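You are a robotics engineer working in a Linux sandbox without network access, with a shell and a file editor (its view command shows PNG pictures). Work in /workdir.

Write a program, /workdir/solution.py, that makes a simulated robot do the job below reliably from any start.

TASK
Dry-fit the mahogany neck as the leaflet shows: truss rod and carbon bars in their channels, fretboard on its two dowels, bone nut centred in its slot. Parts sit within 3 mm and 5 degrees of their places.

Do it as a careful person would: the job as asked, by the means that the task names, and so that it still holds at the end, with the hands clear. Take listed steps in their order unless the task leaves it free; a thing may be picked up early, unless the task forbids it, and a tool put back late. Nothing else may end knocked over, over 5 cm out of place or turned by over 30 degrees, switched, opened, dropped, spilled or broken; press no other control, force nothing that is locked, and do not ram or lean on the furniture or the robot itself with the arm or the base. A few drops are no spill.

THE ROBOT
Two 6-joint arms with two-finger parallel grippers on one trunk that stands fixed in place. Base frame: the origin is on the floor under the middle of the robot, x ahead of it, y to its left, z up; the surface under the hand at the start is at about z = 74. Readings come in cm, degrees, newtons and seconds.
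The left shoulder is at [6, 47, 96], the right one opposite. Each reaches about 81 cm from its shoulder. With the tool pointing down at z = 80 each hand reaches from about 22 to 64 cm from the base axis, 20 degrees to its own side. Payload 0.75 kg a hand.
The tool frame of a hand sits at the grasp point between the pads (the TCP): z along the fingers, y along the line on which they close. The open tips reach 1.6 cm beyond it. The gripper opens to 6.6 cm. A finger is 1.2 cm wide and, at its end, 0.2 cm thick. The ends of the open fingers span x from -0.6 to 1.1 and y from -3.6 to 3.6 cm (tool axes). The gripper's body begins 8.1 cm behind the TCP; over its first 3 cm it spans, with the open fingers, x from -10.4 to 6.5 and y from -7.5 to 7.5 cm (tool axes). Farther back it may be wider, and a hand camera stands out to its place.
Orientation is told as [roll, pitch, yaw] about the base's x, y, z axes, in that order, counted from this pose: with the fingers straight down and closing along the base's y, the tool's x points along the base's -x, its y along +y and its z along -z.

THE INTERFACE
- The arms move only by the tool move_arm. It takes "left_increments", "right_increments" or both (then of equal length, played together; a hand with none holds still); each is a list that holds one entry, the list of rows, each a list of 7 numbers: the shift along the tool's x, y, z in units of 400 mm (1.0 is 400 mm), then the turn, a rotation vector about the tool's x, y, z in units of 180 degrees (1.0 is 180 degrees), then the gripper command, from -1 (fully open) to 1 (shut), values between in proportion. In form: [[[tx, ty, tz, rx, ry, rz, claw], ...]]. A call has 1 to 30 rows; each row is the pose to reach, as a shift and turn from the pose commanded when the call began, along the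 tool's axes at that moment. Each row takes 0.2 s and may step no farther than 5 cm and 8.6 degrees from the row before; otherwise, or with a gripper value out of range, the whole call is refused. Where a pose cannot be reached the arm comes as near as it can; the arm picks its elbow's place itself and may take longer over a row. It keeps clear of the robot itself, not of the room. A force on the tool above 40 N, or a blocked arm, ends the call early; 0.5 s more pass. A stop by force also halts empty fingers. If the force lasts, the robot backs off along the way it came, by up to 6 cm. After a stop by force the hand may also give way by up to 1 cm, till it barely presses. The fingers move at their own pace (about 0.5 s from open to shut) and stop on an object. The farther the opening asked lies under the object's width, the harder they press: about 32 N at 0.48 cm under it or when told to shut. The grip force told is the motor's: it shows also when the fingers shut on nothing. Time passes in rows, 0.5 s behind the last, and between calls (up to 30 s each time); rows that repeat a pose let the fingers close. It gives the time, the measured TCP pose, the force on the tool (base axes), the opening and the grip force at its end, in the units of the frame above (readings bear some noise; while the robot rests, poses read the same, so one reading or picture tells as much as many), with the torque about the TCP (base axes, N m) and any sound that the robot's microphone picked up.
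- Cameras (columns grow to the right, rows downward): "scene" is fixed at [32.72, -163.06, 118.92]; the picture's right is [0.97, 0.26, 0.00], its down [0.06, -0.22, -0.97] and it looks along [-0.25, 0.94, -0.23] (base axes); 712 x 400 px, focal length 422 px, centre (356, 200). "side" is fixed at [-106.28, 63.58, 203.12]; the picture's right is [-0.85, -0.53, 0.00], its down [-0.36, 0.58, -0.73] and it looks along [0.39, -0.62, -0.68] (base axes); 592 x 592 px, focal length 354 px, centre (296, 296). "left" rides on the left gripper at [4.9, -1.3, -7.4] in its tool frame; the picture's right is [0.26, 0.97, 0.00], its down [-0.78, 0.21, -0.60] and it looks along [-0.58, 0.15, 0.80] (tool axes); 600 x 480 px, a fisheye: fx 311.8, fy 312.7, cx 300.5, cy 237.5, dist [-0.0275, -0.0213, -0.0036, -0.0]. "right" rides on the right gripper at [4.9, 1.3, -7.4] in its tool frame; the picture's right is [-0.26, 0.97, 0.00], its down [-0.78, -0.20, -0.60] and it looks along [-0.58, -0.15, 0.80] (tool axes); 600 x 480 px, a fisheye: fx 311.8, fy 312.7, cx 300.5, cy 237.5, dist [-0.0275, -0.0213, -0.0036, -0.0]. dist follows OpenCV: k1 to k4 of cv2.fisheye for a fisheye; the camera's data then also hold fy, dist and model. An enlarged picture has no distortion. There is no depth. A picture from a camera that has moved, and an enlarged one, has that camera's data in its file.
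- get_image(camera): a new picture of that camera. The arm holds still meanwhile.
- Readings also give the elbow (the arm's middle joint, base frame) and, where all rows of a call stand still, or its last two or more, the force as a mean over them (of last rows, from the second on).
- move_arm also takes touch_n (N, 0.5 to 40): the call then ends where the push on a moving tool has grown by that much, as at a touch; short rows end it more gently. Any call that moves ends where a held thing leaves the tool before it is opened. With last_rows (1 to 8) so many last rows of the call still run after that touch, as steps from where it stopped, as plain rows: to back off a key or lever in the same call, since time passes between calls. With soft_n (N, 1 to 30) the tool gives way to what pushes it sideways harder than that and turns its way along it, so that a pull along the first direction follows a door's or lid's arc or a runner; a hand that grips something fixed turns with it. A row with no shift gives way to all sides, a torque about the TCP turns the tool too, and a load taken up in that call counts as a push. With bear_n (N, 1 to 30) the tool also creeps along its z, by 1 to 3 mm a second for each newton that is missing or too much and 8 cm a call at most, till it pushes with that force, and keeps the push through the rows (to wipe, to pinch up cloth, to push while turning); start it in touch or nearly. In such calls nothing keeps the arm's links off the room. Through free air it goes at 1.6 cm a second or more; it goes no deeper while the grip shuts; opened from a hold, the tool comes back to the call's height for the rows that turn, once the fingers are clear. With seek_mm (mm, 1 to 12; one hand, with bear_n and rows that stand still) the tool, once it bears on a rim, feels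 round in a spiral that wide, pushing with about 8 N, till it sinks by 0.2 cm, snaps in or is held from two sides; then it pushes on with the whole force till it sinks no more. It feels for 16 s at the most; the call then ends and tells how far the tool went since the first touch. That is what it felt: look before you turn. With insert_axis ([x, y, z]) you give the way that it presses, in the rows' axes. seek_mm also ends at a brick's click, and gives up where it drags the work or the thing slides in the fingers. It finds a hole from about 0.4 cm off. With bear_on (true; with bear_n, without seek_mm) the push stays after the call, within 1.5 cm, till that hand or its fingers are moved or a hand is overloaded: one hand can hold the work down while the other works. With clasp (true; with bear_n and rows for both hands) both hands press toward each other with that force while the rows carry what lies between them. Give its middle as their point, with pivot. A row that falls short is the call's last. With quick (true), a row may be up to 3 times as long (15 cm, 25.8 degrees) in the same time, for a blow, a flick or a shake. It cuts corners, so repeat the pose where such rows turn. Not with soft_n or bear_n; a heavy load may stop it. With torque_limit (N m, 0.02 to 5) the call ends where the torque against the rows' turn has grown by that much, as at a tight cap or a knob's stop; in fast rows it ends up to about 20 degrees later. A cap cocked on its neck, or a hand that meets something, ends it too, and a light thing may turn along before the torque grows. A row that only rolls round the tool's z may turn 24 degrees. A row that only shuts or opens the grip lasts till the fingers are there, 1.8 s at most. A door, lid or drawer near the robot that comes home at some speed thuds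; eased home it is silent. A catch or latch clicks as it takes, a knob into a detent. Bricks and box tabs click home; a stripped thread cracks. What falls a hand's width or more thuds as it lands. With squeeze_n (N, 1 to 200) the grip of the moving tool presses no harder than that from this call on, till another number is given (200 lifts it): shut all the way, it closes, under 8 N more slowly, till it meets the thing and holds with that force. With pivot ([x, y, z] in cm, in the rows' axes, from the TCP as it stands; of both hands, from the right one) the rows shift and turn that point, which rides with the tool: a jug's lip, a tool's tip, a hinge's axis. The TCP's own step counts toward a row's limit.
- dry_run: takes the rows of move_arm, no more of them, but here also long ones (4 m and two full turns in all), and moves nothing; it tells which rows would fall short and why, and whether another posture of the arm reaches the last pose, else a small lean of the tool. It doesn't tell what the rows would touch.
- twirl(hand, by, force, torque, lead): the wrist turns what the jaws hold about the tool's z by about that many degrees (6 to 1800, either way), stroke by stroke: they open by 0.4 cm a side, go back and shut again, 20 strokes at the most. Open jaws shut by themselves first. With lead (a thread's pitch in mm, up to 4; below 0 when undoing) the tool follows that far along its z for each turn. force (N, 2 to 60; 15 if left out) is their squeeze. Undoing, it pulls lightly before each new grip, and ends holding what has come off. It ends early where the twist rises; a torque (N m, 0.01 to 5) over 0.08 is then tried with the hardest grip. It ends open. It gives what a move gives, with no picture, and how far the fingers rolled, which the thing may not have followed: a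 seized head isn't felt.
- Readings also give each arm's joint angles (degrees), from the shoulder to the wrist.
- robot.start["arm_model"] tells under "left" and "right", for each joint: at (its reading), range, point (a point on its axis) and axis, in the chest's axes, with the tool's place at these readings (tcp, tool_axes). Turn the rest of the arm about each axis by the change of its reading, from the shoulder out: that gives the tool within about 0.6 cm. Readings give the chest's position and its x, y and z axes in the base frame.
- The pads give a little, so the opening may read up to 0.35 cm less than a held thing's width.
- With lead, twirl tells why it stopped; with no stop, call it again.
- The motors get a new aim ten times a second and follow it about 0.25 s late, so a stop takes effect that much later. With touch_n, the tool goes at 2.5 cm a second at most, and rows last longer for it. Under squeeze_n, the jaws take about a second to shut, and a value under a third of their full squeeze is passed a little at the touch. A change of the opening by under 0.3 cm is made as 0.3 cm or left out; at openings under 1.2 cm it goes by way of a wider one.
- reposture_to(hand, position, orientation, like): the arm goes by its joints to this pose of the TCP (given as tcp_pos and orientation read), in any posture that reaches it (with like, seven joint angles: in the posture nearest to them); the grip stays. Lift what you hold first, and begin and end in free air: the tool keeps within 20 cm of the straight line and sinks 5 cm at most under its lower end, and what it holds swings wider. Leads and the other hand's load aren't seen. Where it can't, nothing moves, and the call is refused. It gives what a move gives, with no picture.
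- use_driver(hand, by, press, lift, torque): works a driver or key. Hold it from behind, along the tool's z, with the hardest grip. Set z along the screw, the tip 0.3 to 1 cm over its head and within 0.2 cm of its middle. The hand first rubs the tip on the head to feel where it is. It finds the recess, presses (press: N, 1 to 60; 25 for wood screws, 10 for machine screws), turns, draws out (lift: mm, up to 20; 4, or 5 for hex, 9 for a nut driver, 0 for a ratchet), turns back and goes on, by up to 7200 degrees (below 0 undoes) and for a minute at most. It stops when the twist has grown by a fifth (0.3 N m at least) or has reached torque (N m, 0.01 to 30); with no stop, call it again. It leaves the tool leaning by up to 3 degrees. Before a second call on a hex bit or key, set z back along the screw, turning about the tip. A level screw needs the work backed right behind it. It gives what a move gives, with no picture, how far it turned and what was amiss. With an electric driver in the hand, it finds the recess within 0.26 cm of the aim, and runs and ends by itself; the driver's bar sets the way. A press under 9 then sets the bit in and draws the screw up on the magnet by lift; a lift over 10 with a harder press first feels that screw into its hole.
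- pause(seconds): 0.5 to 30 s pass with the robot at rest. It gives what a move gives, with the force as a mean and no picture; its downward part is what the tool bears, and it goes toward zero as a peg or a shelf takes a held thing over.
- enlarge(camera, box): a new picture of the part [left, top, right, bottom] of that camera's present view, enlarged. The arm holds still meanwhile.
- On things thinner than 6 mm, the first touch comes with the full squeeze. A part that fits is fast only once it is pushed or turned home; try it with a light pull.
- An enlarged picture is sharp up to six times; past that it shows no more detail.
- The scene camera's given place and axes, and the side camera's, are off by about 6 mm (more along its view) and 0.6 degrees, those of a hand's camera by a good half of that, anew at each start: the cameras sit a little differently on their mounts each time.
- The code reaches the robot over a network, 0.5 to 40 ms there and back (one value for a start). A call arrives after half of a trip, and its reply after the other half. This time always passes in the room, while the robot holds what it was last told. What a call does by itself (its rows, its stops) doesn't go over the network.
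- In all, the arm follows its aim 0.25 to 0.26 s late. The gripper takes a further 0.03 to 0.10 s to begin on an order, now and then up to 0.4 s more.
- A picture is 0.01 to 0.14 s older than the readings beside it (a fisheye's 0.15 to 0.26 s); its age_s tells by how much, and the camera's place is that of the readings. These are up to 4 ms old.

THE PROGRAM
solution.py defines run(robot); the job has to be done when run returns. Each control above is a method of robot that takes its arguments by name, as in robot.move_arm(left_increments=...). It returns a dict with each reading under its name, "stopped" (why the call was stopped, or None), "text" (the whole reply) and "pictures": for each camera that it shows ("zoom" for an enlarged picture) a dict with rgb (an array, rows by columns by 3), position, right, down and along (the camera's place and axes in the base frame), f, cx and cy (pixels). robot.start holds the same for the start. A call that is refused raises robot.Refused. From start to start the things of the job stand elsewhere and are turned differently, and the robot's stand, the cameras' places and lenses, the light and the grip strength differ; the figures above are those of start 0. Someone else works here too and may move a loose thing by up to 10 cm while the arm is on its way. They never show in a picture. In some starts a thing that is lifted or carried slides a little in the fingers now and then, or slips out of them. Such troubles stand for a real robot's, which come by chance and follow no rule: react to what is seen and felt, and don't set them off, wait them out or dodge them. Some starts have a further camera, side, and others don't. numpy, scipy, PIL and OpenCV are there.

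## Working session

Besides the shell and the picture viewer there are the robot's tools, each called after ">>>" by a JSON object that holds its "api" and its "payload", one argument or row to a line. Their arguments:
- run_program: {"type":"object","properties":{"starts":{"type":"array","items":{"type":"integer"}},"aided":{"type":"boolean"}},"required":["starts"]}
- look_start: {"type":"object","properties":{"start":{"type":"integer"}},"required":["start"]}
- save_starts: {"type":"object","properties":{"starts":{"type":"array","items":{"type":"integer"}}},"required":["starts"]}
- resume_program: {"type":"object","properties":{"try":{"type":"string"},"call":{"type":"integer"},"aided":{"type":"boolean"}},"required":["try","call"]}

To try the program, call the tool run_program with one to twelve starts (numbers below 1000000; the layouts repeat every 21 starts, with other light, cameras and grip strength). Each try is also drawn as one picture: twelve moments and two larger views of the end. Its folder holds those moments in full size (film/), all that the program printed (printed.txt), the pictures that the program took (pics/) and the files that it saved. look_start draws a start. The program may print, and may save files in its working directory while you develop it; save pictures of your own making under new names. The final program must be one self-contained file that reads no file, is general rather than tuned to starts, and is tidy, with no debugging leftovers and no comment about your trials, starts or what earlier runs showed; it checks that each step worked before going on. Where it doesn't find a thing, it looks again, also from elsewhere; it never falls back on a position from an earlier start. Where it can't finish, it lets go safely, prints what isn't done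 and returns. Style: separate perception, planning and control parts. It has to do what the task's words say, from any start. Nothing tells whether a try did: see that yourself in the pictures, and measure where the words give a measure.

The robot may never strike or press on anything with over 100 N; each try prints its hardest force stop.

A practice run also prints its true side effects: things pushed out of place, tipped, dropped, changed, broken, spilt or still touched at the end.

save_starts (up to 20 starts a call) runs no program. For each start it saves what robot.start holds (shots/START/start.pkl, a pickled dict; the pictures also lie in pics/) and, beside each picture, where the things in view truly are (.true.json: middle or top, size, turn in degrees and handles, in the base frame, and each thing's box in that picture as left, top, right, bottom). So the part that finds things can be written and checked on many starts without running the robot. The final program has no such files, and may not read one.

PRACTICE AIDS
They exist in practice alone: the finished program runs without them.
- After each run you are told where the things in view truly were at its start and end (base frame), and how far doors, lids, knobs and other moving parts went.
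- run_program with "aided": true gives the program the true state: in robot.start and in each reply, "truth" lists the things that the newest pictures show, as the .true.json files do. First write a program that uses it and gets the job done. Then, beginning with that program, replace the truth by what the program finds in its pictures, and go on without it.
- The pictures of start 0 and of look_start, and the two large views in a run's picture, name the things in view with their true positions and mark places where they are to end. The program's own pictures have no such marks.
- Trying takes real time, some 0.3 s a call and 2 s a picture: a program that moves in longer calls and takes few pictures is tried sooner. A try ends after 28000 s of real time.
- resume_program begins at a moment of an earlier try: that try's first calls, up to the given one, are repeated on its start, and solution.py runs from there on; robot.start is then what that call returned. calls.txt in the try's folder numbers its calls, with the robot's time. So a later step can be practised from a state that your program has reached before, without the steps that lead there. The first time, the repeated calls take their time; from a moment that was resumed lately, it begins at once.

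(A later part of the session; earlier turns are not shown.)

```bash
cd /workdir; cat src/30_perception.py src/40_calibration.py
```

```text
# ======================================================================================================
# Perception: fits the models' edges to pictures, and searches pictures for the neck and the parts
# ======================================================================================================
class View:
    """One picture, with its lens, its camera's place and the bodies that hide something in it.

    Its doubt is the covariance of that place, for twists about the frame's origin. The fingers are in the camera's frame.
    """

    def __init__(self, picture):
        self.picture = picture
        self.height, self.width = picture["rgb"].shape[:2]
        self.focal = picture["f"]
        self.reported = frame(picture["position"], picture["right"], picture["down"], picture["along"])
        self.place = self.reported
        self.doubt = np.zeros((6, 6))
        self.q = None
        self.fingers = []
        self.screens = []

    @property
    def eye(self):
        return origin(self.place)

    def pixels(self, points):
        local = (points - self.eye) @ self.place[:3, :3]
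        lens = self.picture
        if lens.get("model") == "fisheye":
            radius = np.maximum(norm(local[..., :2]), 1e-9)
            angle = np.arctan2(radius, local[..., 2])
            bent = angle * np.polyval([*lens["dist"][::-1], 1], np.minimum(angle, 1.2) ** 2)
            flat = local[..., :2] * (bent / radius)[..., None] * (lens["f"], lens["fy"])
        else:
            flat = local[..., :2] / np.maximum(local[..., 2:], 1e-3) * lens["f"]
        return flat + (lens["cx"] - 0.5, lens["cy"] - 0.5)

    def shows(self, points, margin=4, beyond=0.0):
        """Tells which points lie in the picture and behind no body, with no finger up to so far beyond them."""
        pixels, sight = self.pixels(points), unit(points - self.eye)
        seen = np.all((pixels > margin) & (pixels < (self.width - margin, self.height - margin)), axis=-1)
        seen &= sight @ self.place[:3, 2] > 0.55
        for finger in self.fingers:
            seen[seen] = ~finger.at(self.place).hides(self.eye, (points + beyond * sight)[seen], 0.04)
        for solid in self.screens:
            seen[seen] = ~solid.hides(self.eye, points[seen], -0.05)
        return seen

    def colours(self, pixels, blur=0.6):
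        image = cv2.GaussianBlur(self.picture["rgb"].astype(np.float32), (0, 0), blur)
        grid = pixels.reshape(len(pixels), -1, 2).astype(np.float32)
        colours = cv2.remap(image, grid, None, cv2.INTER_LINEAR, borderMode=cv2.BORDER_REPLICATE)
        return colours.reshape(*pixels.shape[:-1], 3)


def log_colour(colours):
    return np.log(colours + 15)


def placed(edges, place):
    moved = edges.copy()
    moved["point"] = carry(place, edges["point"])
    for name in ("tangent", "inward", "faces"):
        moved[name] = edges[name] @ place[:3, :3].T
    return moved


def visible_edges(view, shape, place):
    """The samples of a shape that a view should show."""
    eye = point(inverse(place), view.eye)
    edges = shape.edges[shape.edges["spacing"] * view.focal >= shape.gap * norm(shape.edges["point"] - eye)]
    sight = unit(edges["point"] - eye)
    facing = dot(edges["faces"], sight[:, None]) < 0
    edges = edges[(facing[:, 0] != facing[:, 1]) & (abs(dot(sight, edges["tangent"])) < 0.97)]
    edges = edges[view.shows(carry(place, edges["point"]), beyond=4)]
    for solid in shape.solids:
        edges = edges[~solid.hides(eye, edges["point"], -0.04)]
    return edges


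@dataclass
class Matches:
    """Model points, each with the plane through the camera and the picture edge found for it."""
    points: np.ndarray
    eyes: np.ndarray
    normals: np.ndarray
    pixel: np.ndarray
    found: np.ndarray
    crosswise: np.ndarray

    def misses(self, place):
        return dot(carry(place, self.points) - self.eyes, self.normals)

    def slopes(self, place, pivot):
        return np.hstack([self.normals, np.cross(carry(place, self.points) - pivot, self.normals)])


def match_edges(view, shape, place, reach):
    """Looks for the picture's edge within reach (cm) to either side of each visible sample."""
    local = visible_edges(view, shape, place)
    if len(local) == 0:
        return Matches(*np.zeros((3, 0, 3)), np.zeros(0), *np.zeros((2, 0), bool))
    edges = placed(local, place)
    points, sight = edges["point"], edges["point"] - view.eye
    across = unit(np.cross(sight, edges["tangent"]))
    across *= np.where(dot(across, edges["inward"]) < 0, -1, 1)[:, None]
    pixels = view.pixels(points)
    pixel = norm(sight) / view.focal
    slope = (view.pixels(points + pixel[:, None] * across) - pixels)
    span = np.clip(reach / pixel, 2.5, 60)
    step = max(0.6, span.max() / 30)
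    offsets = step * np.arange(-int(span.max() / step) - 5, int(span.max() / step) + 6)
    profile = view.colours(pixels[:, None] + offsets[:, None] * slope[:, None], max(0.6, step))
    change = gaussian_filter1d(log_colour(profile), 1.7, axis=1, order=1) * 5
    strength = np.where(edges["contrast"].any(axis=1)[:, None], dot(change, edges["contrast"][:, None]),
                        0.6 * norm(change))
    peaks = (strength >= np.roll(strength, 1, 1)) & (strength > np.roll(strength, -1, 1)) & (strength > 0.07)
    peaks &= abs(offsets) <= span[:, None]
    merit = peaks * np.sqrt(abs(strength)) * np.exp(-(offsets / span[:, None]) ** 2)
    rows, best = np.arange(len(points))[:, None], merit.argmax(axis=1).clip(5, len(offsets) - 6)[:, None]
    window = best + np.arange(-4, 5)
    rise = gaussian_filter1d(profile, 1.0, axis=1, order=1)
    weight = np.maximum(dot(rise[rows, window], rise[rows, best]), 0) ** 2 + 1e-9
    offset = dot(weight, offsets[window]) / weight.sum(axis=1)
    normals = unit(np.cross(sight + (offset * pixel)[:, None] * across, edges["tangent"]))
    normals *= np.sign(dot(normals, across))[:, None]
    return Matches(local["point"], np.tile(view.eye, (len(points), 1)), normals, pixel, peaks.any(axis=1),
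                   abs(local["tangent"] @ shape.axis) < 0.7)


@dataclass
class Fit:
    """A pose, what the pictures tell about it (for twists about the pivot), and how well they bear it out."""
    place: np.ndarray
    information: np.ndarray
    support: float = 0.0
    count: int = 0
    cross_support: float = 0.0
    cross_count: int = 0

    @property
    def quality(self):
        """The share of edges that fit, lowered where the few edges across the shape's length do not."""
        return min(self.support, (self.cross_support * self.cross_count + 4) / (self.cross_count + 4) + 0.25)

    @property
    def merit(self):
        """Ranks fits to the same pictures: edges that fit count for it, the others against it."""
        return (self.support - 0.3) * self.count + 4 * (self.cross_support - 0.15) * self.cross_count


def fit_shape(views, shape, guess, doubt, reaches, pivot=None):
    """Moves a shape from its guessed pose onto the pictures' edges, searching ever nearer.

    The doubt is the guess's six standard deviations or its covariance. Each view may have its own small
    errors: a twist, and an outline too wide or too narrow.
    """
    pivot = origin(guess) if pivot is None else pivot
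    least = np.diag(spread(shape.fuzz * (0.3 + abs(guess[0, 3]) / 10), 0.001) ** 2)
    prior = block_diag(np.diag(doubt ** -2.0) if doubt.ndim == 1 else np.linalg.inv(doubt),
                       *(block_diag(np.linalg.inv(repivoted(view.doubt, pivot) + least), shape.fuzz ** -2) for view in views))
    place, errors = guess, np.zeros((len(views), 7))
    for reach in reaches:
        groups = [match_edges(view, shape, twisted(place, error[:6], pivot), reach) for view, error in zip(views, errors)]
        matches = Matches(*(np.concatenate(column) for column in zip(*(vars(group).values() for group in groups))))
        if len(matches.points) == 0:
            return Fit(guess, np.zeros((6, 6)))
        by_error = block_diag(*(np.column_stack([group.slopes(place, pivot), -np.ones(len(group.points))]) for group in groups))
        noise, cross = np.hypot(0.4 * matches.pixel, 0.012), matches.crosswise
        share = np.minimum(0.5, 40 / np.where(cross, cross.sum(), (~cross).sum()))
        for shrink in (0.6, 0.4, 0.25, 0.2):
            misses = matches.misses(place) + by_error @ errors.ravel()
            weights = matches.found * share / (np.maximum(noise, reach * shrink) ** 2 + misses ** 2)
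            slopes = np.hstack([matches.slopes(place, pivot), by_error])
            information = slopes.T @ (weights[:, None] * slopes) + prior
            pull = slopes.T @ (weights * misses) + prior @ np.r_[twist_between(guess, place, pivot), errors.ravel()]
            step = -np.linalg.solve(information, pull)
            place, errors = twisted(place, step[:6], pivot), errors + step[6:].reshape(-1, 7)
    close = matches.found & (abs(matches.misses(place) + by_error @ errors.ravel()) < 3 * noise)
    return Fit(place, np.linalg.inv(np.linalg.inv(information)[:6, :6]) - prior[:6, :6], close.mean(), len(close),
               close[cross].sum() / max(cross.sum(), 1), cross.sum())


def narrowing(reach):
    """Search widths that shrink from the given one."""
    return [*np.geomspace(reach, 0.06, int(np.log(reach / 0.06) / 0.5) + 2), 0.06]


def plane_grid(xs, ys, z, cell):
    x, y = np.meshgrid(np.arange(*xs, cell), np.arange(*ys, cell), indexing="ij")
    return np.stack([x, y, np.full_like(x, z)], axis=-1)


def search_neck(view, guess, shift, yaws, pitches, cell):
    """Correlates the neck's edges with a picture laid flat; returns the neck's pose as that view has it."""
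    eye, camera = point(inverse(guess), view.eye), view.place
    view.place = inverse(guess) @ camera
    edges = NECK.edges[NECK.edges["spacing"] >= cell]
    facing = dot(edges["faces"], (edges["point"] - eye)[:, None]) < 0
    edges = edges[(facing[:, 0] != facing[:, 1]) & ~NECK.solids[1].hides(eye, edges["point"], -0.04)]
    flat = eye + (edges["point"] - eye) * ((NECK_TOP - eye[2]) / (edges["point"][:, 2:] - eye[2]))
    low, high = flat.min(axis=0)[:2] - cell, flat.max(axis=0)[:2] + cell
    template = np.zeros((*np.ceil((high - low) / cell).astype(int), 2), np.float32)
    np.add.at(template, tuple(np.round((flat[:, :2] - low) / cell).astype(int).T),
              unit(edges["inward"][:, :2]) * (1, 3) * np.sign(edges["contrast"][:, :1]))
    grid = plane_grid((low[0] - shift, high[0] + shift), (low[1] - shift, high[1] + shift), NECK_TOP, cell)
    clear = finger_free(view).astype(np.float32)
    start, best = view.place, (-np.inf, None)
    for yaw, pitch in itertools.product(yaws, pitches):
        view.place = twisted(start, (0, 0, 0, pitch * DEG, 0, yaw * DEG), eye)
        pixels = view.pixels(grid).astype(np.float32)
        light = cv2.GaussianBlur(log_colour(view.colours(pixels)) @ np.float32(LIGHT), (0, 0), 1.2)
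        slope = np.stack(np.gradient(light), axis=-1)
        slope *= (cv2.remap(clear, pixels, None, cv2.INTER_NEAREST) / (norm(slope) + 0.03))[..., None]
        _, score, _, corner = cv2.minMaxLoc(cv2.matchTemplate(slope, template, cv2.TM_CCORR))
        if score > best[0]:
            best = score, shifted(view.place, (shift - corner[1] * cell, shift - corner[0] * cell, 0))
    view.place = camera
    return camera @ inverse(best[1])


def finger_free(view):
    """A mask of the picture that is 0 on the hand's own fingers and at the dark rim of the lens."""
    dark = (cv2.GaussianBlur(view.picture["rgb"], (0, 0), 1.5).max(axis=2) < 80).astype(np.uint8)
    disc = cv2.getStructuringElement(cv2.MORPH_ELLIPSE, (19, 19))
    large = cv2.dilate(cv2.morphologyEx(dark, cv2.MORPH_OPEN, disc), disc) & dark
    return 1 - cv2.dilate(large, np.ones((9, 9), np.uint8))


def ramp(values, low, high):
    return np.clip((values - low) / (high - low), 0, 1)


def on_bench(points, margin):
    return (points[..., 0] > BENCH_X[0] + margin) & (points[..., 1] < BENCH_Y[1] - margin)


def colour_classes(view):
    """How black, azure, white and brown each pixel is, judged against the bench's wood; None if that is not seen."""
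    bench = plane_grid((BENCH_X[0] + 1, 16), (BENCH_Y[0] + 1, BENCH_Y[1] - 1), 0, 0.7).reshape(-1, 3)
    bench = bench[view.shows(bench)]
    if len(bench) < 60:
        return None
    wood = np.median(log_colour(view.colours(view.pixels(bench)[None]))[0], axis=0)
    colour = log_colour(cv2.GaussianBlur(view.picture["rgb"].astype(np.float32), (0, 0), 0.7)) - wood
    light, cool = colour[..., 0], colour[..., 2] - colour[..., 0]
    neutral = ramp(cool, 0.95, 0.75)
    return np.stack([ramp(light, -0.45, -0.8) * ramp(cool, -0.05, 0.15) * neutral, ramp(cool, 0.7, 1.0),
                     ramp(cool, 0.1, 0.24) * ramp(light, -0.6, -0.4) * neutral, ramp(cool, -0.06, -0.18)], axis=-1)


class Chart:
    """The space just above the bench in cells, each with the share of views that see a colour there."""
    CELL, LEVEL = 0.2, 0.4
    LOW, HIGH = np.array([-25, -40, 0.2]), np.array([27, 38, 5.1])

    def __init__(self, views, sticks=()):
        """The sticks, given by their two ends, are left out of every picture."""
        coarse = plane_grid(*np.transpose([self.LOW[:2] + 0.5, self.HIGH[:2]]), 0, 1.0)
        self.levels = np.arange(self.LOW[2], self.HIGH[2], self.LEVEL)
        size = (5 * coarse.shape[1], 5 * coarse.shape[0])
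        sums = np.zeros((len(self.levels), *size[::-1], 4), np.float32)
        self.cover = np.zeros(sums.shape[:-1], np.float32)
        for view in views:
            classes, clear = colour_classes(view), finger_free(view).astype(np.float32)
            for spot in (spot for ends in sticks for spot in np.linspace(*ends, 90)):
                if unit(spot - view.eye) @ view.place[:3, 2] > 0.5:
                    radius = 0.62 * view.focal / ((spot - view.eye) @ view.place[:3, 2]) + 1.5
                    cv2.circle(clear, view.pixels(spot).round().astype(int).tolist(), int(radius), 0, -1)
            for level, z in enumerate(self.levels if classes is not None else ()):
                points = coarse + z * Z
                weight = ramp(norm(points - view.eye) ** 2 / view.focal / (view.eye[2] - z), 0.26, 0.12)
                weight *= on_bench(view.eye + (points - view.eye) * view.eye[2] / (view.eye[2] - z), 0.4)
                weight[weight > 0] *= view.shows(points[weight > 0])
                pixels = cv2.resize(view.pixels(points).astype(np.float32), size)
                weight = cv2.resize(weight.astype(np.float32), size) * cv2.remap(clear, pixels, None, cv2.INTER_NEAREST)
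                sums[level] += cv2.remap(classes.astype(np.float32), pixels, None, cv2.INTER_LINEAR) * weight[..., None]
                self.cover[level] += weight
        self.shares = sums / (self.cover[..., None] + 0.6)

    def scores(self, stance, places):
        """How well the colours bear out a shape in one of its stances, at each of many poses."""
        attitude, marks = stance
        cells = (carry(places, marks[:, :3] @ attitude) - self.LOW) / (self.CELL, self.CELL, self.LEVEL) - (0.5, 0.5, 0)
        index = [cells[..., 2].clip(0), cells[..., 0], cells[..., 1], np.broadcast_to(marks[:, 3], cells.shape[:-1])]
        return map_coordinates(self.shares, index, order=1) @ marks[:, 4]

    def score(self, shape, place):
        """The best score at a pose, or just above it for a shape that is sunk into the neck."""
        return max(self.scores(stance, shifted(place, np.outer((0, 0.5), Z))).max() for stance in shape.stances)

    def peaks(self, marks, yaws, count):
        """The best (x, y, yaw) for probes, on the chart as seen from above."""
        flat = self.shares.max(axis=0)
        best, best_yaw = np.full(flat.shape[:2], -1.0), np.zeros(flat.shape[:2])
        for yaw in yaws:
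            cells = np.round((marks[:, :3] @ turn(yaw, Z).T)[:, :2] / self.CELL).astype(int)
            half, score = abs(cells).max(axis=0), 0
            for colour in np.unique(marks[:, 3]):
                kernel, chosen = np.zeros(2 * half + 1, np.float32), marks[:, 3] == colour
                np.add.at(kernel, tuple((cells[chosen] + half).T), marks[chosen, 4])
                score = score + cv2.filter2D(flat[..., int(colour)], -1, kernel, borderType=cv2.BORDER_CONSTANT)
            best_yaw[score > best] = yaw
            best = np.maximum(best, score)
        cells = np.argwhere(best == maximum_filter(best, 7))
        cells = cells[np.argsort(-best[tuple(cells.T)])[:count]]
        return [(*(self.LOW[:2] + (cell + 0.5) * self.CELL), best_yaw[tuple(cell)]) for cell in cells]

    def search(self, shape, yaws, tilts, count, solids):
        """Likely poses of a shape that rests on the bench or on one of the solids, as (score, pose), the best first."""
        found = []
        for attitude, marks in shape.stances:
            for x, y, yaw in self.peaks(marks, yaws * DEG, count):
                turned = turn(yaw, Z) @ turn(np.array(tilts) * DEG, X) @ attitude
                lowest = carry(pose(rotation=turned), shape.corners)[..., 2].min(axis=-1)
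                lifts = np.arange(0, NECK_TOP + 0.7, 0.1)[:, None] - lowest
                places = pose((x, y, 0) + lifts[..., None] * Z, turned).reshape(-1, 4, 4)
                scores = self.scores((attitude, marks), places)
                resting = (i for i in np.argsort(-scores)[:30] if rests_on(shape, places[i], solids))
                found += [(scores[i], places[i]) for i in itertools.islice(resting, 1)]
        return sorted(found, key=lambda entry: -entry[0])

    def erase(self, solid):
        """Forgets the colours under and around a solid."""
        cells = plane_grid(*np.transpose([self.LOW[:2] + self.CELL / 2, self.HIGH[:2]]), self.LOW[2], self.CELL)
        self.shares[:, solid.distance(cells) < 1] = 0

    def leaflet(self):
        """The leaflet as an obstacle, from the large white patch behind the neck; None if there is none."""
        white = (self.shares[0, ..., WHITE] > 0.45).astype(np.uint8)
        white[:int((8 - self.LOW[0]) / self.CELL)] = 0
        count, labels, boxes, _ = cv2.connectedComponentsWithStats(cv2.morphologyEx(white, cv2.MORPH_OPEN, np.ones((7, 7))))
        if count < 2 or boxes[1:, cv2.CC_STAT_WIDTH].max() * self.CELL < 15:
            return None
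        patch = labels == 1 + boxes[1:, cv2.CC_STAT_WIDTH].argmax()
        columns = np.flatnonzero(patch.any(axis=0))
        xs, ys = (self.LOW[:2] + np.column_stack([patch.argmax(axis=0)[columns], columns]) * self.CELL).T
        slope, offset = siegelslopes(xs, ys)
        return leaflet_solid(np.array([(offset + slope * y, y, 0) for y in ys[[0, -1]]]))


def rests_on(shape, place, solids):
    """Tells whether a shape touches the bench or a solid and sticks in none."""
    return -0.35 < clearance(carry(place, shape.wires), [BENCH, *solids]) < 0.3


def near_views(views, shape, place, count=12):
    """The views that show a shape most sharply."""
    points = carry(place, shape.wires[::max(1, len(shape.wires) // 40)])
    worth = [view.shows(points).mean() * view.focal / norm(view.eye - origin(place)) for view in views]
    return [views[i] for i in np.argsort(worth)[::-1][:count] if worth[i] > 0]
# ======================================================================================================
# Calibration: the arms' kinematics, and how the true pose of a hand follows from its readings
# ======================================================================================================
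JOINTS = [0, 1, 3, 4, 5, 6]


class Linkage:
    """The ideal kinematics of an arm with a spherical wrist, in the base frame."""

    def __init__(self, model, chest):
        points, axes = np.array(model["point"])[JOINTS] + chest, np.array(model["axis"])[JOINTS]
        tool = frame(np.array(model["tcp"]) + chest, *model["tool_axes"])
        self.shoulder, self.crank = points[1], 0.0
        self.upper, self.fore, self.hand = norm(np.diff([*points[[1, 2, 4]], origin(tool)], axis=0))
        q = self.inverse(tool)
        self.signs = np.sign(dot(self.chain(q)[2], axes))
        self.crank = q[1] - self.signs[1] * model["at"][1] * DEG

    def chain(self, q):
        """The tool's pose, and a point on and the direction of each joint's axis."""
        swing = turn(q[..., 0], Z)
        forearm = swing @ turn(q[..., 1] + q[..., 2], Y)
        rolled = forearm @ turn(q[..., 3], Z)
        tool = rolled @ turn(q[..., 4], Y) @ turn(q[..., 5], Z)
        elbow = self.shoulder + self.upper * (swing @ turn(q[..., 1] + self.crank, Y))[..., 2]
        wrist = elbow + self.fore * forearm[..., 2]
        points = np.broadcast_arrays(self.shoulder, self.shoulder, elbow, wrist, wrist, wrist)
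        axes = swing[..., 2], swing[..., 1], swing[..., 1], forearm[..., 2], rolled[..., 1], tool[..., 2]
        return pose(wrist + self.hand * tool[..., 2], tool), np.stack(points, axis=-2), np.stack(axes, axis=-2)

    def forward(self, q):
        return self.chain(q)[0]

    def jacobian(self, q):
        tool, points, axes = self.chain(q)
        return np.hstack([np.cross(axes, origin(tool) - points), axes]).T

    def inverse(self, tool):
        """Joint angles with the elbow up and the wrist bent down; a pose too far away gets a straight elbow."""
        way = origin(tool) - self.hand * tool[..., :3, 2] - self.shoulder
        swing = np.arctan2(way[..., 1], way[..., 0])
        cosine = (dot(way, way) - self.upper ** 2 - self.fore ** 2) / (2 * self.upper * self.fore)
        bend = np.arccos(np.clip(cosine, -1, 1))
        lean = np.arctan2(norm(way[..., :2]), way[..., 2])
        lean = lean - np.arctan2(self.fore * np.sin(bend), self.upper + self.fore * cosine.clip(-1, 1))
        rest = turn(-lean - bend, Y) @ turn(-swing, Z) @ tool[..., :3, :3]
        wrist = (np.arctan2(rest[..., 1, 2], rest[..., 0, 2]), np.arccos(rest[..., 2, 2].clip(-1, 1)),
                 np.arctan2(rest[..., 2, 1], -rest[..., 2, 0]))
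        return np.stack([swing, lean - self.crank, bend + self.crank, *wrist], axis=-1)


class Calibration:
    """Maps joint readings to the true tool pose in the neck frame, and learns from every look at the neck.

    The model has a base pose, joint offsets, sag under gravity and a tool offset. What it leaves over is
    interpolated between looks from similar postures. Old looks count less, since the neck may get nudged.
    """
    PRIOR = np.r_[spread((8, 8, 0.7), (0.4, 0.4, 8)), spread(2.5 * DEG, 2.5), np.array([0.4, 0.4, 2, 2]) * DEG / 40,
                  spread(0.08, 0.15)]
    LOCAL = np.diag(spread(0.05, 0.1) ** 2)
    NOISE = np.diag(spread(0.012, 0.03) ** 2)
    AGEING = np.diag(spread(0.012, 0.02) ** 2)

    def __init__(self, linkage, base):
        self.linkage, self.base = linkage, base
        self.values, self.covariance = np.zeros(len(self.PRIOR)), np.diag(self.PRIOR ** 2)
        self.postures, self.tools, self.errors, self.weights = np.zeros((0, 6)), [], [], np.zeros((0, 6))

    def mounting(self, values=None):
        values = self.values if values is None else values
        return twisted(self.base, values[:6], point(self.base, self.linkage.shoulder))

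    def slack(self, q, values):
        tool, points, axes = self.linkage.chain(q)
        arms = np.cross(axes, point(tool, (0, 0, -10))[..., None, :] - points)[..., 2]
        return values[6:12] - arms * np.r_[0, values[12:16], 0]

    def modelled(self, q, values):
        tool = self.linkage.forward(q + self.slack(q, values))
        return self.mounting(values) @ tool @ twisted(np.eye(4), values[16:], np.zeros(3))

    def kinship(self, q):
        apart = (q[..., None, :] - self.postures) / (np.array([20, 20, 25, 35, 35, 60]) * DEG)
        return np.exp(-0.5 * dot(apart, apart))

    def tool(self, q):
        tool = self.modelled(q, self.values)
        return twisted(tool, self.kinship(q) @ self.weights @ self.LOCAL, origin(tool))

    def joints(self, tool, rounds=4):
        """The readings at which the tool truly has these poses."""
        back = inverse(self.mounting())
        wanted = self.linkage.inverse(back @ tool)
        q = wanted - self.values[6:12]
        for _ in range(rounds):
            q = q + (wanted - self.linkage.inverse(back @ self.tool(q)) + np.pi) % (2 * np.pi) - np.pi
        return q

    def slopes(self, q):
        tool = self.modelled(q, self.values)
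        return np.stack([twist_between(tool, self.modelled(q, self.values + step), origin(tool)) / step.sum()
                         for step in np.diag(self.PRIOR * 1e-3)], axis=-1)

    def doubt(self, q):
        """The covariance of the tool's pose, for twists about the TCP."""
        slopes = self.slopes(q)
        return slopes @ self.covariance @ slopes.T + 2 * self.LOCAL

    def learn(self, q, tool, covariance):
        self.postures = np.vstack([self.postures, q])
        self.tools.append(tool)
        self.errors = [error + self.AGEING for error in self.errors] + [covariance + self.NOISE]
        if len(self.tools) > 50:
            spare = np.triu(self.kinship(self.postures), 1).sum(axis=1).argmax()
            self.postures = np.delete(self.postures, spare, axis=0)
            del self.tools[spare], self.errors[spare]
        trust = np.linalg.inv(np.kron(self.kinship(self.postures), self.LOCAL) + block_diag(*self.errors))
        for last in (False, False, False, True):
            modelled = self.modelled(self.postures, self.values)
            misses = twist_between(modelled, np.array(self.tools), origin(modelled)).ravel()
            if last:
                self.weights = (trust @ misses).reshape(-1, 6)
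                return
            slopes = self.slopes(self.postures).reshape(len(misses), -1)
            self.covariance = np.linalg.inv(slopes.T @ trust @ slopes + np.diag(self.PRIOR ** -2))
            self.values = self.values + self.covariance @ (slopes.T @ trust @ misses - self.values / self.PRIOR ** 2)
```

```bash
cd /workdir; cat src/50_planning.py src/60_control.py
```

```text
# ======================================================================================================
# Planning: postures, clearances, routes, viewpoints and grasps
# ======================================================================================================
FINGER_POINTS = np.vstack([FINGER[0].wires(0.3), FINGER[1].wires(1.2)])
PALM_POINTS = np.vstack([solid.wires(2.0) for solid in (*PALM, LENS_HOUSING)])


def strain(q):
    """How awkward postures are: about 0 if easy, infinite if out of range or near a singularity."""
    q = q / DEG
    margins = np.stack([100 - abs(q[..., 0]), 68.2 - q[..., 1], q[..., 1] + 40, q[..., 2] - 24, 155 - q[..., 2],
                        120 - abs(q[..., 3]), q[..., 4] - 16, 118 - q[..., 4], 165 - abs(q[..., 5])], axis=-1)
    return np.where(margins.min(axis=-1) > 0, np.exp(-np.maximum(margins, 0) / 6).sum(axis=-1), np.inf)


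def gripper_solids(tool, opening):
    return [solid.at(tool) for solid in (*finger_solids(opening), *PALM, LENS_HOUSING)]


def finger_points(opening):
    return np.vstack([carry(place, FINGER_POINTS) for place in finger_places(opening)])


def arm_balls(linkage, q):
    """Balls that enclose an arm: centres in the base frame, and radii."""
    tool, joints, _ = linkage.chain(q)
    links = [joints[..., a, :] * (1 - t) + joints[..., a + 1, :] * t for a in (1, 2) for t in (0.25, 0.5, 0.75, 1)]
    hand = carry(tool, [(0, 0, -15), (0, 4.5, -9.5), (0, -4.5, -9.5), (-7.5, 0, -12), (4, 0, -9), (0, 0, -3)])
    return np.concatenate([np.stack(links, axis=-2), hand], axis=-2), np.r_[[4.5] * 8, 5, 4.5, 4.5, 4, 3.5, 5.5]


def arm_gap(hand, q, other, other_q):
    (mine, radii), (theirs, _) = arm_balls(hand.linkage, q), arm_balls(other.linkage, other_q)
    return (norm(mine[..., None, :] - theirs) - radii[:, None] - radii).min(axis=(-1, -2))


def home_posture(hand):
    return hand.linkage.inverse(pose((26, 0.85 * hand.linkage.shoulder[1], 100), turn(np.pi, Y)))


def joint_steps(start, end):
    count = int(np.ceil(np.max(abs(end - start) / (np.array([3, 3, 4, 6, 6, 7]) * DEG)))) + 1
    return np.linspace(start, end, count + 1)[1:]


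def plan_route(hand, goal, solids, other):
    """Joint readings that lead up, across and down to a tool pose, as low as is safe; None if there are none."""
    start, joints = hand.tool, hand.calibration.joints
    body = np.vstack([finger_points(hand.opening)[::3], PALM_POINTS])
    if hand.held:
        body = np.vstack([body, carry(hand.held.hold, hand.held.shape.wires[::3])])
    slight = norm(twist_between(start, goal, origin(start))[3:]) < 50 * DEG
    for height in (0, 5.5, 7, 9, 12, 16):
        top, over = (shifted(end, Z * max(0, height - carry(end, body)[:, 2].min())) for end in (start, goal))
        if slight:
            across = joints(between(top, over, 3, 6 * DEG))
        else:
            across = joint_steps(joints(top), joints(over))
        if not np.isfinite(strain(across)).all():
            across = joint_steps(joints(top), joints(over))
        if clearance(carry(hand.calibration.tool(across), body), [BENCH, *solids]) < 1.8:
            continue
        path = np.vstack([joints(between(start, top, 1.2, DEG)), across, joints(between(over, goal, 1.2, DEG))])
        gaps = arm_gap(hand, path, other, other.q)
        if np.isfinite(strain(path[len(path) // 2:])).all() and gaps.min() > min(3.0, gaps[0] - 0.5):
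            return path
    return None


def sight_information(camera, shape, place, screens):
    """What a sharp picture of this camera would tell about a shape's pose, leaving aside its apparent size."""
    eye, edges = origin(camera), placed(shape.edges[shape.edges["spacing"] > 0.03 * min(shape.size.max(), 20)], place)
    facing = dot(edges["faces"], (edges["point"] - eye)[:, None]) < 0
    edges = edges[(facing[:, 0] != facing[:, 1]) & (unit(edges["point"] - eye) @ camera[:3, 2] > 0.75)]
    for solid in screens:
        edges = edges[~solid.hides(eye, edges["point"], -0.05)]
    sight = edges["point"] - eye
    across = np.cross(unit(sight), edges["tangent"])
    slopes = np.column_stack([across, np.cross(edges["point"] - origin(place), across), np.sign(dot(across, edges["inward"]))])
    slopes /= np.hypot(0.08, 0.004 * norm(sight))[:, None]
    full = slopes.T @ slopes
    return full[:6, :6] - np.outer(full[6, :6], full[6, :6]) / (full[6, 6] + shape.fuzz ** -2)


def viewpoints(hand, spot, solids, other, other_postures):
    """Safe tool poses that show a spot clear of the fingers: (eye, tool pose, effort) for each eye."""
    sights = np.array([turn(around * DEG, Z) @ turn(-up * DEG, Y) @ X
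                       for up in (28, 40, 54, 70, 84) for around in range(0, 360, 24 if up < 60 else 60)])
    eyes = np.vstack([spot + distance * sights for distance in (20, 27, 36, 47)])
    ahead = unit(spot - eyes)
    level = unit(np.cross(ahead, Z))
    upright = np.stack([np.cross(level, ahead), level, ahead], axis=-1)
    rotations = upright[:, None] @ turn(np.arange(8) * np.pi / 4, Z) @ turn(14 * DEG, Y)
    tools = pose(eyes[:, None] - rotations @ origin(hand.mount), rotations)
    q = hand.calibration.joints(tools, rounds=0)
    effort = 2 * strain(q) + 0.15 * norm(q - hand.q) + 0.3 * abs(q[..., 3])
    landmarks = carry(inverse(tools), [(0, y, NECK_TOP) for y in (-31, -26, -18, -8, 2, 10, 15, 22, 29)])
    shown = unit(landmarks - origin(hand.mount)) @ hand.mount[:3, 2] > 0.72
    for finger in finger_solids(FULL_OPENING):
        shown &= ~finger.hides(origin(hand.mount), landmarks, 0.2)
    effort += 0.25 * (~shown).sum(axis=-1)
    for other_q in other_postures:
        effort[arm_gap(hand, q, other, other_q) < 6] = np.inf
    body, found = np.vstack([finger_points(FULL_OPENING)[::12], PALM_POINTS[::3]]), []
    for eye, choices, efforts in zip(eyes, tools, effort):
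        tool = choices[efforts.argmin()]
        points = carry(tool, body)
        if efforts.min() < 5 and points[:, 2].min() > 9 and clearance(points, solids) > 2.9:
            found.append((eye, tool, efforts.min()))
    return found


def best_viewpoints(observer, worker, shape, place, marks, slack, solids):
    """Two rankings of tool poses, whose best together best make up for what the worker's camera cannot tell.

    The observer turns to the first of the marks, and all of them are to be found within their slack.
    """
    marks = carry(place, marks)
    screens = [solid for solid in solids if solid.distance(marks).min() < 10] + gripper_solids(worker.tool, worker.opening)
    known = 0.5 * sight_information(worker.tool @ worker.mount, shape, place, screens) + np.diag(spread(0.3, 4) ** -2)
    options = viewpoints(observer, marks[0], solids, worker, [worker.q])
    if not options:
        return []
    eyes, tools, efforts = map(np.array, zip(*options))
    gains = np.array([sight_information(tool @ observer.mount, shape, place, screens) for tool in tools])
    slopes = point_slopes(marks - origin(place)) / np.ravel(slack)[:, None]
    errors = np.einsum("ij,abji->ab", slopes.T @ slopes, np.linalg.inv(known + gains + gains[:, None]))
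    efforts += norm(eyes - marks[0]) / 15
    costs = 4 * np.log(errors) + efforts + efforts[:, None] + 1.5 * dot(*np.broadcast_arrays(
        unit(eyes - marks[0]), unit(eyes - marks[0])[:, None])) ** 2
    pair = sorted(np.unravel_index(costs.argmin(), costs.shape), key=lambda i: -norm(origin(tools[i] - observer.tool)))
    return [tools[np.argsort(costs[partner])[:5]] for partner in pair]


def open_width(width):
    return min(FULL_OPENING, width + 1.0)


def roomy_width(tool, width, solids):
    """An opening that keeps the fingers as far from a part as from what is around it."""
    wider = (min(FULL_OPENING, width + 2 * gap) for gap in (1.4, 1.1, 0.8))
    return next((opening for opening in wider if clearance(carry(tool, finger_points(opening)), solids) > (opening - width) / 3),
                open_width(width))


def way_out(tool):
    """The steepest way up along which the pads keep their distance from what lies between them."""
    return unit(Z - tool[2, 1] * tool[:3, 1])


def finger_room(tool, width, solids):
    """The fingers' least distance from the solids between gripping and letting go."""
    return clearance(carry(tool, np.vstack([finger_points(width), finger_points(open_width(width))])), [BENCH, *solids])


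def crowding(tool, width, solids, least):
    """A cost for gripping or letting go at a pose; infinite if the hand has no room there."""
    room, above = finger_room(tool, width, solids), shifted(tool, 2.4 * way_out(tool))
    if room < least or finger_room(above, width, solids) < 0.7 or clearance(carry(tool, PALM_POINTS), [BENCH, *solids]) < 1:
        return np.inf
    return 0.1 / (max(room, 0) + 0.1)


@dataclass
class Transfer:
    """A way to bring a part elsewhere: the hand, the grasp, and the part's equivalent poses that go with it."""
    cost: float = np.inf
    hand: object = None
    grasp: np.ndarray = None
    start: np.ndarray = None
    goal: np.ndarray = None


def plan_transfer(hands, kind, start, goal, solids, seat, limit=25.0):
    """The cheapest grasp that both takes a part from its start and sinks it far enough into its goal."""
    best, raised = Transfer(limit), max(seat - 0.1, 0.05) * Z
    for hand in hands:
        ends = []
        for place, lift in ((start, 0 * Z), (goal, raised)):
            places = place @ kind.symmetries
            tools = shifted(places @ kind.grasps["tool"][:, None], lift)
            costs = np.full(tools.shape[:2], np.inf)
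            steep = tools[..., 2, 2] < -0.52
            costs[steep] = strain(hand.calibration.joints(tools[steep], rounds=1)) + (1 + tools[steep][:, 2, 2])
            ends.append((places, tools, costs))
        bounds = kind.grasps["cost"] + ends[0][2].min(axis=1) + ends[1][2].min(axis=1)
        for index in np.argsort(bounds)[:250]:
            if bounds[index] >= best.cost:
                break
            grasp, chosen = kind.grasps[index], []
            total = grasp["cost"]
            for (places, tools, costs), least in zip(ends, (0.06, 0.02)):
                cheapest = np.inf, None
                for variant in np.argsort(costs[index]):
                    if total + costs[index, variant] < best.cost and costs[index, variant] < cheapest[0]:
                        cost = costs[index, variant] + crowding(tools[index, variant], grasp["width"], solids, least)
                        cheapest = min(cheapest, (cost, places[variant]), key=lambda entry: entry[0])
                total += cheapest[0]
                chosen.append(cheapest[1])
            if total < best.cost:
                best = Transfer(total, hand, grasp, *chosen)
    return best if best.hand else Transfer()


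def release_height(tool, width, solids, most):
    """How far above its pose at the goal the tool has to stop, so that the fingers touch nothing."""
    heights = np.arange(0, most + 0.3, 0.03)
    return next((height for height in heights if finger_room(shifted(tool, height * Z), width, solids) > 0.03), np.inf)


def plan_press(hands, spot, solids):
    """The hand and tool pose that best put the shut fingertips on a spot."""
    leans = [turn(heading * DEG, Z) @ POINTING_DOWN @ turn(pitch * DEG, Y)
             for heading in range(0, 360, 30) for pitch in signed(15, 30, 45)]
    corners = TIP - np.outer(np.sign(np.round(np.array(leans)[:, 2, 0], 3)), X) * np.ptp(TIP_X) / 2
    tools = pose(spot - dot(np.array(leans), corners[:, None]), np.array(leans))
    costs = np.array([strain(hand.calibration.joints(tools, rounds=1)) for hand in hands]) + 8 * (1 + tools[:, 2, 2])
    costs[:, [clearance(carry(tool, PALM_POINTS), solids) < 1 for tool in tools]] = np.inf
    if costs.min() == np.inf:
        raise Trouble("no hand can press there")
    hand, tool = np.unravel_index(costs.argmin(), costs.shape)
    return hands[hand], tools[tool]


def resting_places(part, rod_rest, solids):
    """Free places near the robot where a part can be put down, the likeliest first."""
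    shape, places = part.shape, []
    if not part.kind.long:
        spots = sorted(itertools.product(range(-20, -7, 3), range(-28, 29, 4)), key=lambda spot: abs(spot[1] - 12))
        places = [pose((*spot, shape.size[2] / 2), turn(yaw * DEG, Z)) for spot in spots for yaw in (90, 45, 135)]
    elif rod_rest is not None:
        rotation = UPRIGHT if rod_rest[1, 1] > 0 else HALF_TURN
        height = ROD_REST.size[2] + shape.size[2] / 2
        places = [rod_rest @ pose((x, y, height), rotation) for y in signed(4) for x in signed(2.5)]
    least = 0.1 if part.kind.long else 2.5
    return (place for place in places if clearance(carry(shifted(place, 0.15 * Z), shape.wires), solids) > least)


def easiest_pose(hand, place, solids):
    """Of the held part's equivalent poses at a place, the one that suits the hand best; None if none does."""
    part = hand.held
    places = place @ part.kind.symmetries
    tools = places @ inverse(part.hold)
    costs = strain(hand.calibration.joints(tools)) + [crowding(tool, part.width, solids, -0.3) for tool in tools]
    return places[costs.argmin()] if np.isfinite(costs.min()) else None


def wiggle(across, depth, radius=0.3):
    """Shifts that rock a part down in a way that dies out: to and fro across a groove, or else in circles."""
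    shares = np.arange(1, 25) / 24
    sway = turn(6 * np.pi * shares, Z) @ X * (np.abs(across) if any(across) else 1)
    return radius * sway * np.minimum(1, np.minimum(6 * shares, 3 * (1 - shares)))[:, None] - np.outer(shares, depth * Z)


def feeling(across, attempt):
    """Where to offer a part beside its seat, and the shifts that then take it in: down, with a wiggle or with a rub."""
    down = np.outer(np.arange(1, 5) * 0.1, -Z)
    if not any(across):
        return 0 * Z, np.vstack([down[:3], down[2] + wiggle(across, 0.35, 0.3 + 0.06 * (attempt % 3))])
    if attempt % 3 == 0:
        return 0 * Z, np.outer(np.arange(1, 8) * 0.1, -Z)
    across, shares = np.array(across, float), np.arange(1, 13) / 12
    over = down[-1] + np.outer(shares, 0.8 * across - 0.3 * Z)
    return -0.15 * across, np.vstack([down, over, over[-1] - np.outer(shares[2::3], 0.55 * across + 0.1 * Z)])
# ======================================================================================================
# Control: moves a hand in spite of its soft, sticky joints, and takes its pictures
# ======================================================================================================
class Hand:
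    """One arm with its gripper and camera."""
    PLAY = np.array([0.22, 0.75, 0.4, 0.2, 0.12, 0.25]) * DEG

    def __init__(self, robot, side):
        start = robot.start
        self.robot, self.side = robot, side
        self.linkage = Linkage(start["arm_model"][side], np.array(start["chest position"]))
        self.calibration = Calibration(self.linkage, np.eye(4))
        self.read(start)
        self.command = self.linkage.forward(self.q)
        self.claw = -1.0
        self.bias = np.array([0, -0.55, 0.2, 0, -0.2, 0]) * DEG
        self.held, self.busy, self.partner, self.adrift = None, False, None, False
        self.told_mount = inverse(self.command) @ View(start["pictures"][side]).reported
        self.mount = self.told_mount

    def read(self, reply):
        """Takes the joint angles from a reply, refined by its finer reading of the pose."""
        side = self.side
        q = np.array(reply[f"{side}_joint angles"])[JOINTS] * DEG * self.linkage.signs
        turned = Rotation.from_euler("xyz", reply[f"{side}_orientation"], degrees=True).as_matrix()
        told, tool = pose(reply[f"{side}_tcp_pos"], turned @ np.diag([-1.0, 1, -1])), self.linkage.forward(q)
        weights = 1 / spread(0.008, 0.04)
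        slopes = np.vstack([self.linkage.jacobian(q) * weights[:, None], np.eye(6) * weights[-1]])
        misses = np.r_[twist_between(tool, told, origin(tool)) * weights, np.zeros(6)]
        self.q = q + np.linalg.lstsq(slopes, misses, rcond=None)[0]
        self.opening, self.squeeze = reply[f"{side}_grip_width"], reply[f"{side}_grasp_force"]

    @property
    def tool(self):
        return self.calibration.tool(self.q)

    def send(self, commands, claws=None, **limit):
        """Plays commanded poses (base frame), with rows put in where a step would be too long.

        A stop is a setback, unless a limit on the force is given.
        """
        rows, last = [], self.command
        for command, claw in zip(commands, [self.claw] * len(commands) if claws is None else claws):
            rows += [(step, claw) for step in between(last, command, 4.5, 8 * DEG)]
            last = command
        for first in range(0, len(rows), 30):
            poses, grips = zip(*rows[first:first + 30])
            steps = inverse(self.command) @ np.array(poses)
            table = np.column_stack([origin(steps) / 40, rotvec(steps[:, :3, :3]) / np.pi, grips])
            reply = self.robot.move_arm(**{f"{self.side}_increments": [table.tolist()]}, **limit)
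            self.command, self.claw = poses[-1], grips[-1]
            self.read(reply)
            self.partner.read(reply)
            halt = reply["stopped"] or next((key for key in reply if "out of reach" in key), None)
            if halt or limit:
                self.note("halt", self, reply)
            if halt:
                self.command, self.adrift = self.linkage.forward(self.q), True
                if limit:
                    return
                raise Trouble(f"the {self.side} arm stopped: {halt}")

    def follow(self, path, free=True):
        """Moves through joint readings, leading each joint by its sag and its friction."""
        commands, last, heading = [], self.q, np.zeros(6)
        for q in path:
            heading = np.clip(heading + (q - last) / (0.15 * DEG), -1, 1)
            commands.append(q + self.bias + heading * self.PLAY)
            last = q
        self.send(self.linkage.forward(np.array(commands)))
        if free and self.adrift:
            self.command, self.adrift = self.linkage.forward(commands[-1] + self.q - path[-1]), False
        elif free:
            self.bias += np.clip(path[-1] - self.q, -DEG, DEG) * 0.7

    def glide(self, goal, step=1.5, pivot=None, free=True):
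        """Moves the tool in a straight line."""
        self.follow(self.calibration.joints(between(self.tool, goal, step, 4 * DEG, pivot)), free)

    def rise(self, height, up=Z):
        """Draws the tool back in a straight line, slowly at first, as far as the arm can follow."""
        steps = np.minimum(np.cumsum(np.minimum(0.15 * 2.0 ** np.arange(16), 1.5)), height)
        path = self.calibration.joints(shifted(self.tool, np.outer(np.unique(steps), up)))
        self.follow(path, free=False)

    def nudge(self, shifts, **limit):
        """Plays plain shifts from the present command; unlike turns, they leave the wrist's joints at rest."""
        self.send(shifted(self.command, np.array(shifts) @ self.calibration.mounting()[:3, :3]), **limit)

    def push(self, depth, force):
        """Goes straight down, by no more than the depth, till it pushes with the force."""
        self.nudge(np.outer(np.linspace(0, depth, 26)[1:], -Z), touch_n=force)

    def settle(self, marks, targets, slack, up=Z, tries=14, first=1):
        """Lands again and again in the same way, correcting its aim, till points of the tool meet their targets."""
        back = self.calibration.mounting()[:3, :3].T
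        aside = back.T @ np.cross(Z, unit(origin(self.command) - self.linkage.shoulder))
        path = np.array([rise * up - off * aside for rise, off in
                         ((1.2, 0.1), (2.4, 0.6), (2.4, 0.6), (1.6, 0.3), (0.8, 0), (0.4, 0), (0.2, 0), (0, 0))])
        for attempt in range(tries + 1):
            tool = self.tool
            misses = (targets - carry(tool, marks)) / slack
            self.note("land", attempt, misses * slack)
            if attempt >= first and abs(misses).max() < 1 + 0.08 * attempt:
                return True
            if attempt == tries:
                return False
            slopes = point_slopes(carry(tool, marks) - origin(tool)) / np.ravel(slack)[:, None]
            damping = np.diag(spread(1.0, 0.25) ** -2)
            twist = np.linalg.solve(slopes.T @ slopes + damping, slopes.T @ misses.ravel())
            twist *= 1 if attempt < 2 or abs(misses).max() > 5 else 0.5
            aim = twisted(self.command, (twist.reshape(2, 3) @ back.T).ravel(), origin(self.command))
            self.send(shifted(aim, path @ back.T))

    def note(self, *what):
        pass

    def rest(self):
        self.send([self.command] * 2)

    def grip(self, opening):
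        claw = float(np.clip(1 - 2 * opening / FULL_OPENING, -1, 1))
        if claw != self.claw:
            self.send([self.command] * 4, [claw] * 4)

    def picture(self, box=None):
        """A view, placed by the calibration; with a box, an enlarged one."""
        reply = self.robot.enlarge(camera=self.side, box=box) if box else self.robot.get_image(camera=self.side)
        view = View(reply["pictures"]["zoom" if box else self.side])
        view.q = self.q = self.linkage.inverse(view.reported @ inverse(self.told_mount))
        view.fingers = [solid.at(inverse(self.mount)) for solid in finger_solids(self.opening)]
        view.place = self.calibration.tool(view.q) @ self.mount
        return view

    def zoom(self, wide, spot, radius):
        """Enlarges the part of the wide view that shows so many cm around a spot."""
        half = float(np.clip(radius * wide.focal / norm(spot - wide.eye), 50, 150))
        centre = np.clip(wide.pixels(spot), half, (wide.width - half, wide.height - half))
        return self.picture([*map(float, centre - half), *map(float, centre + half)])
```

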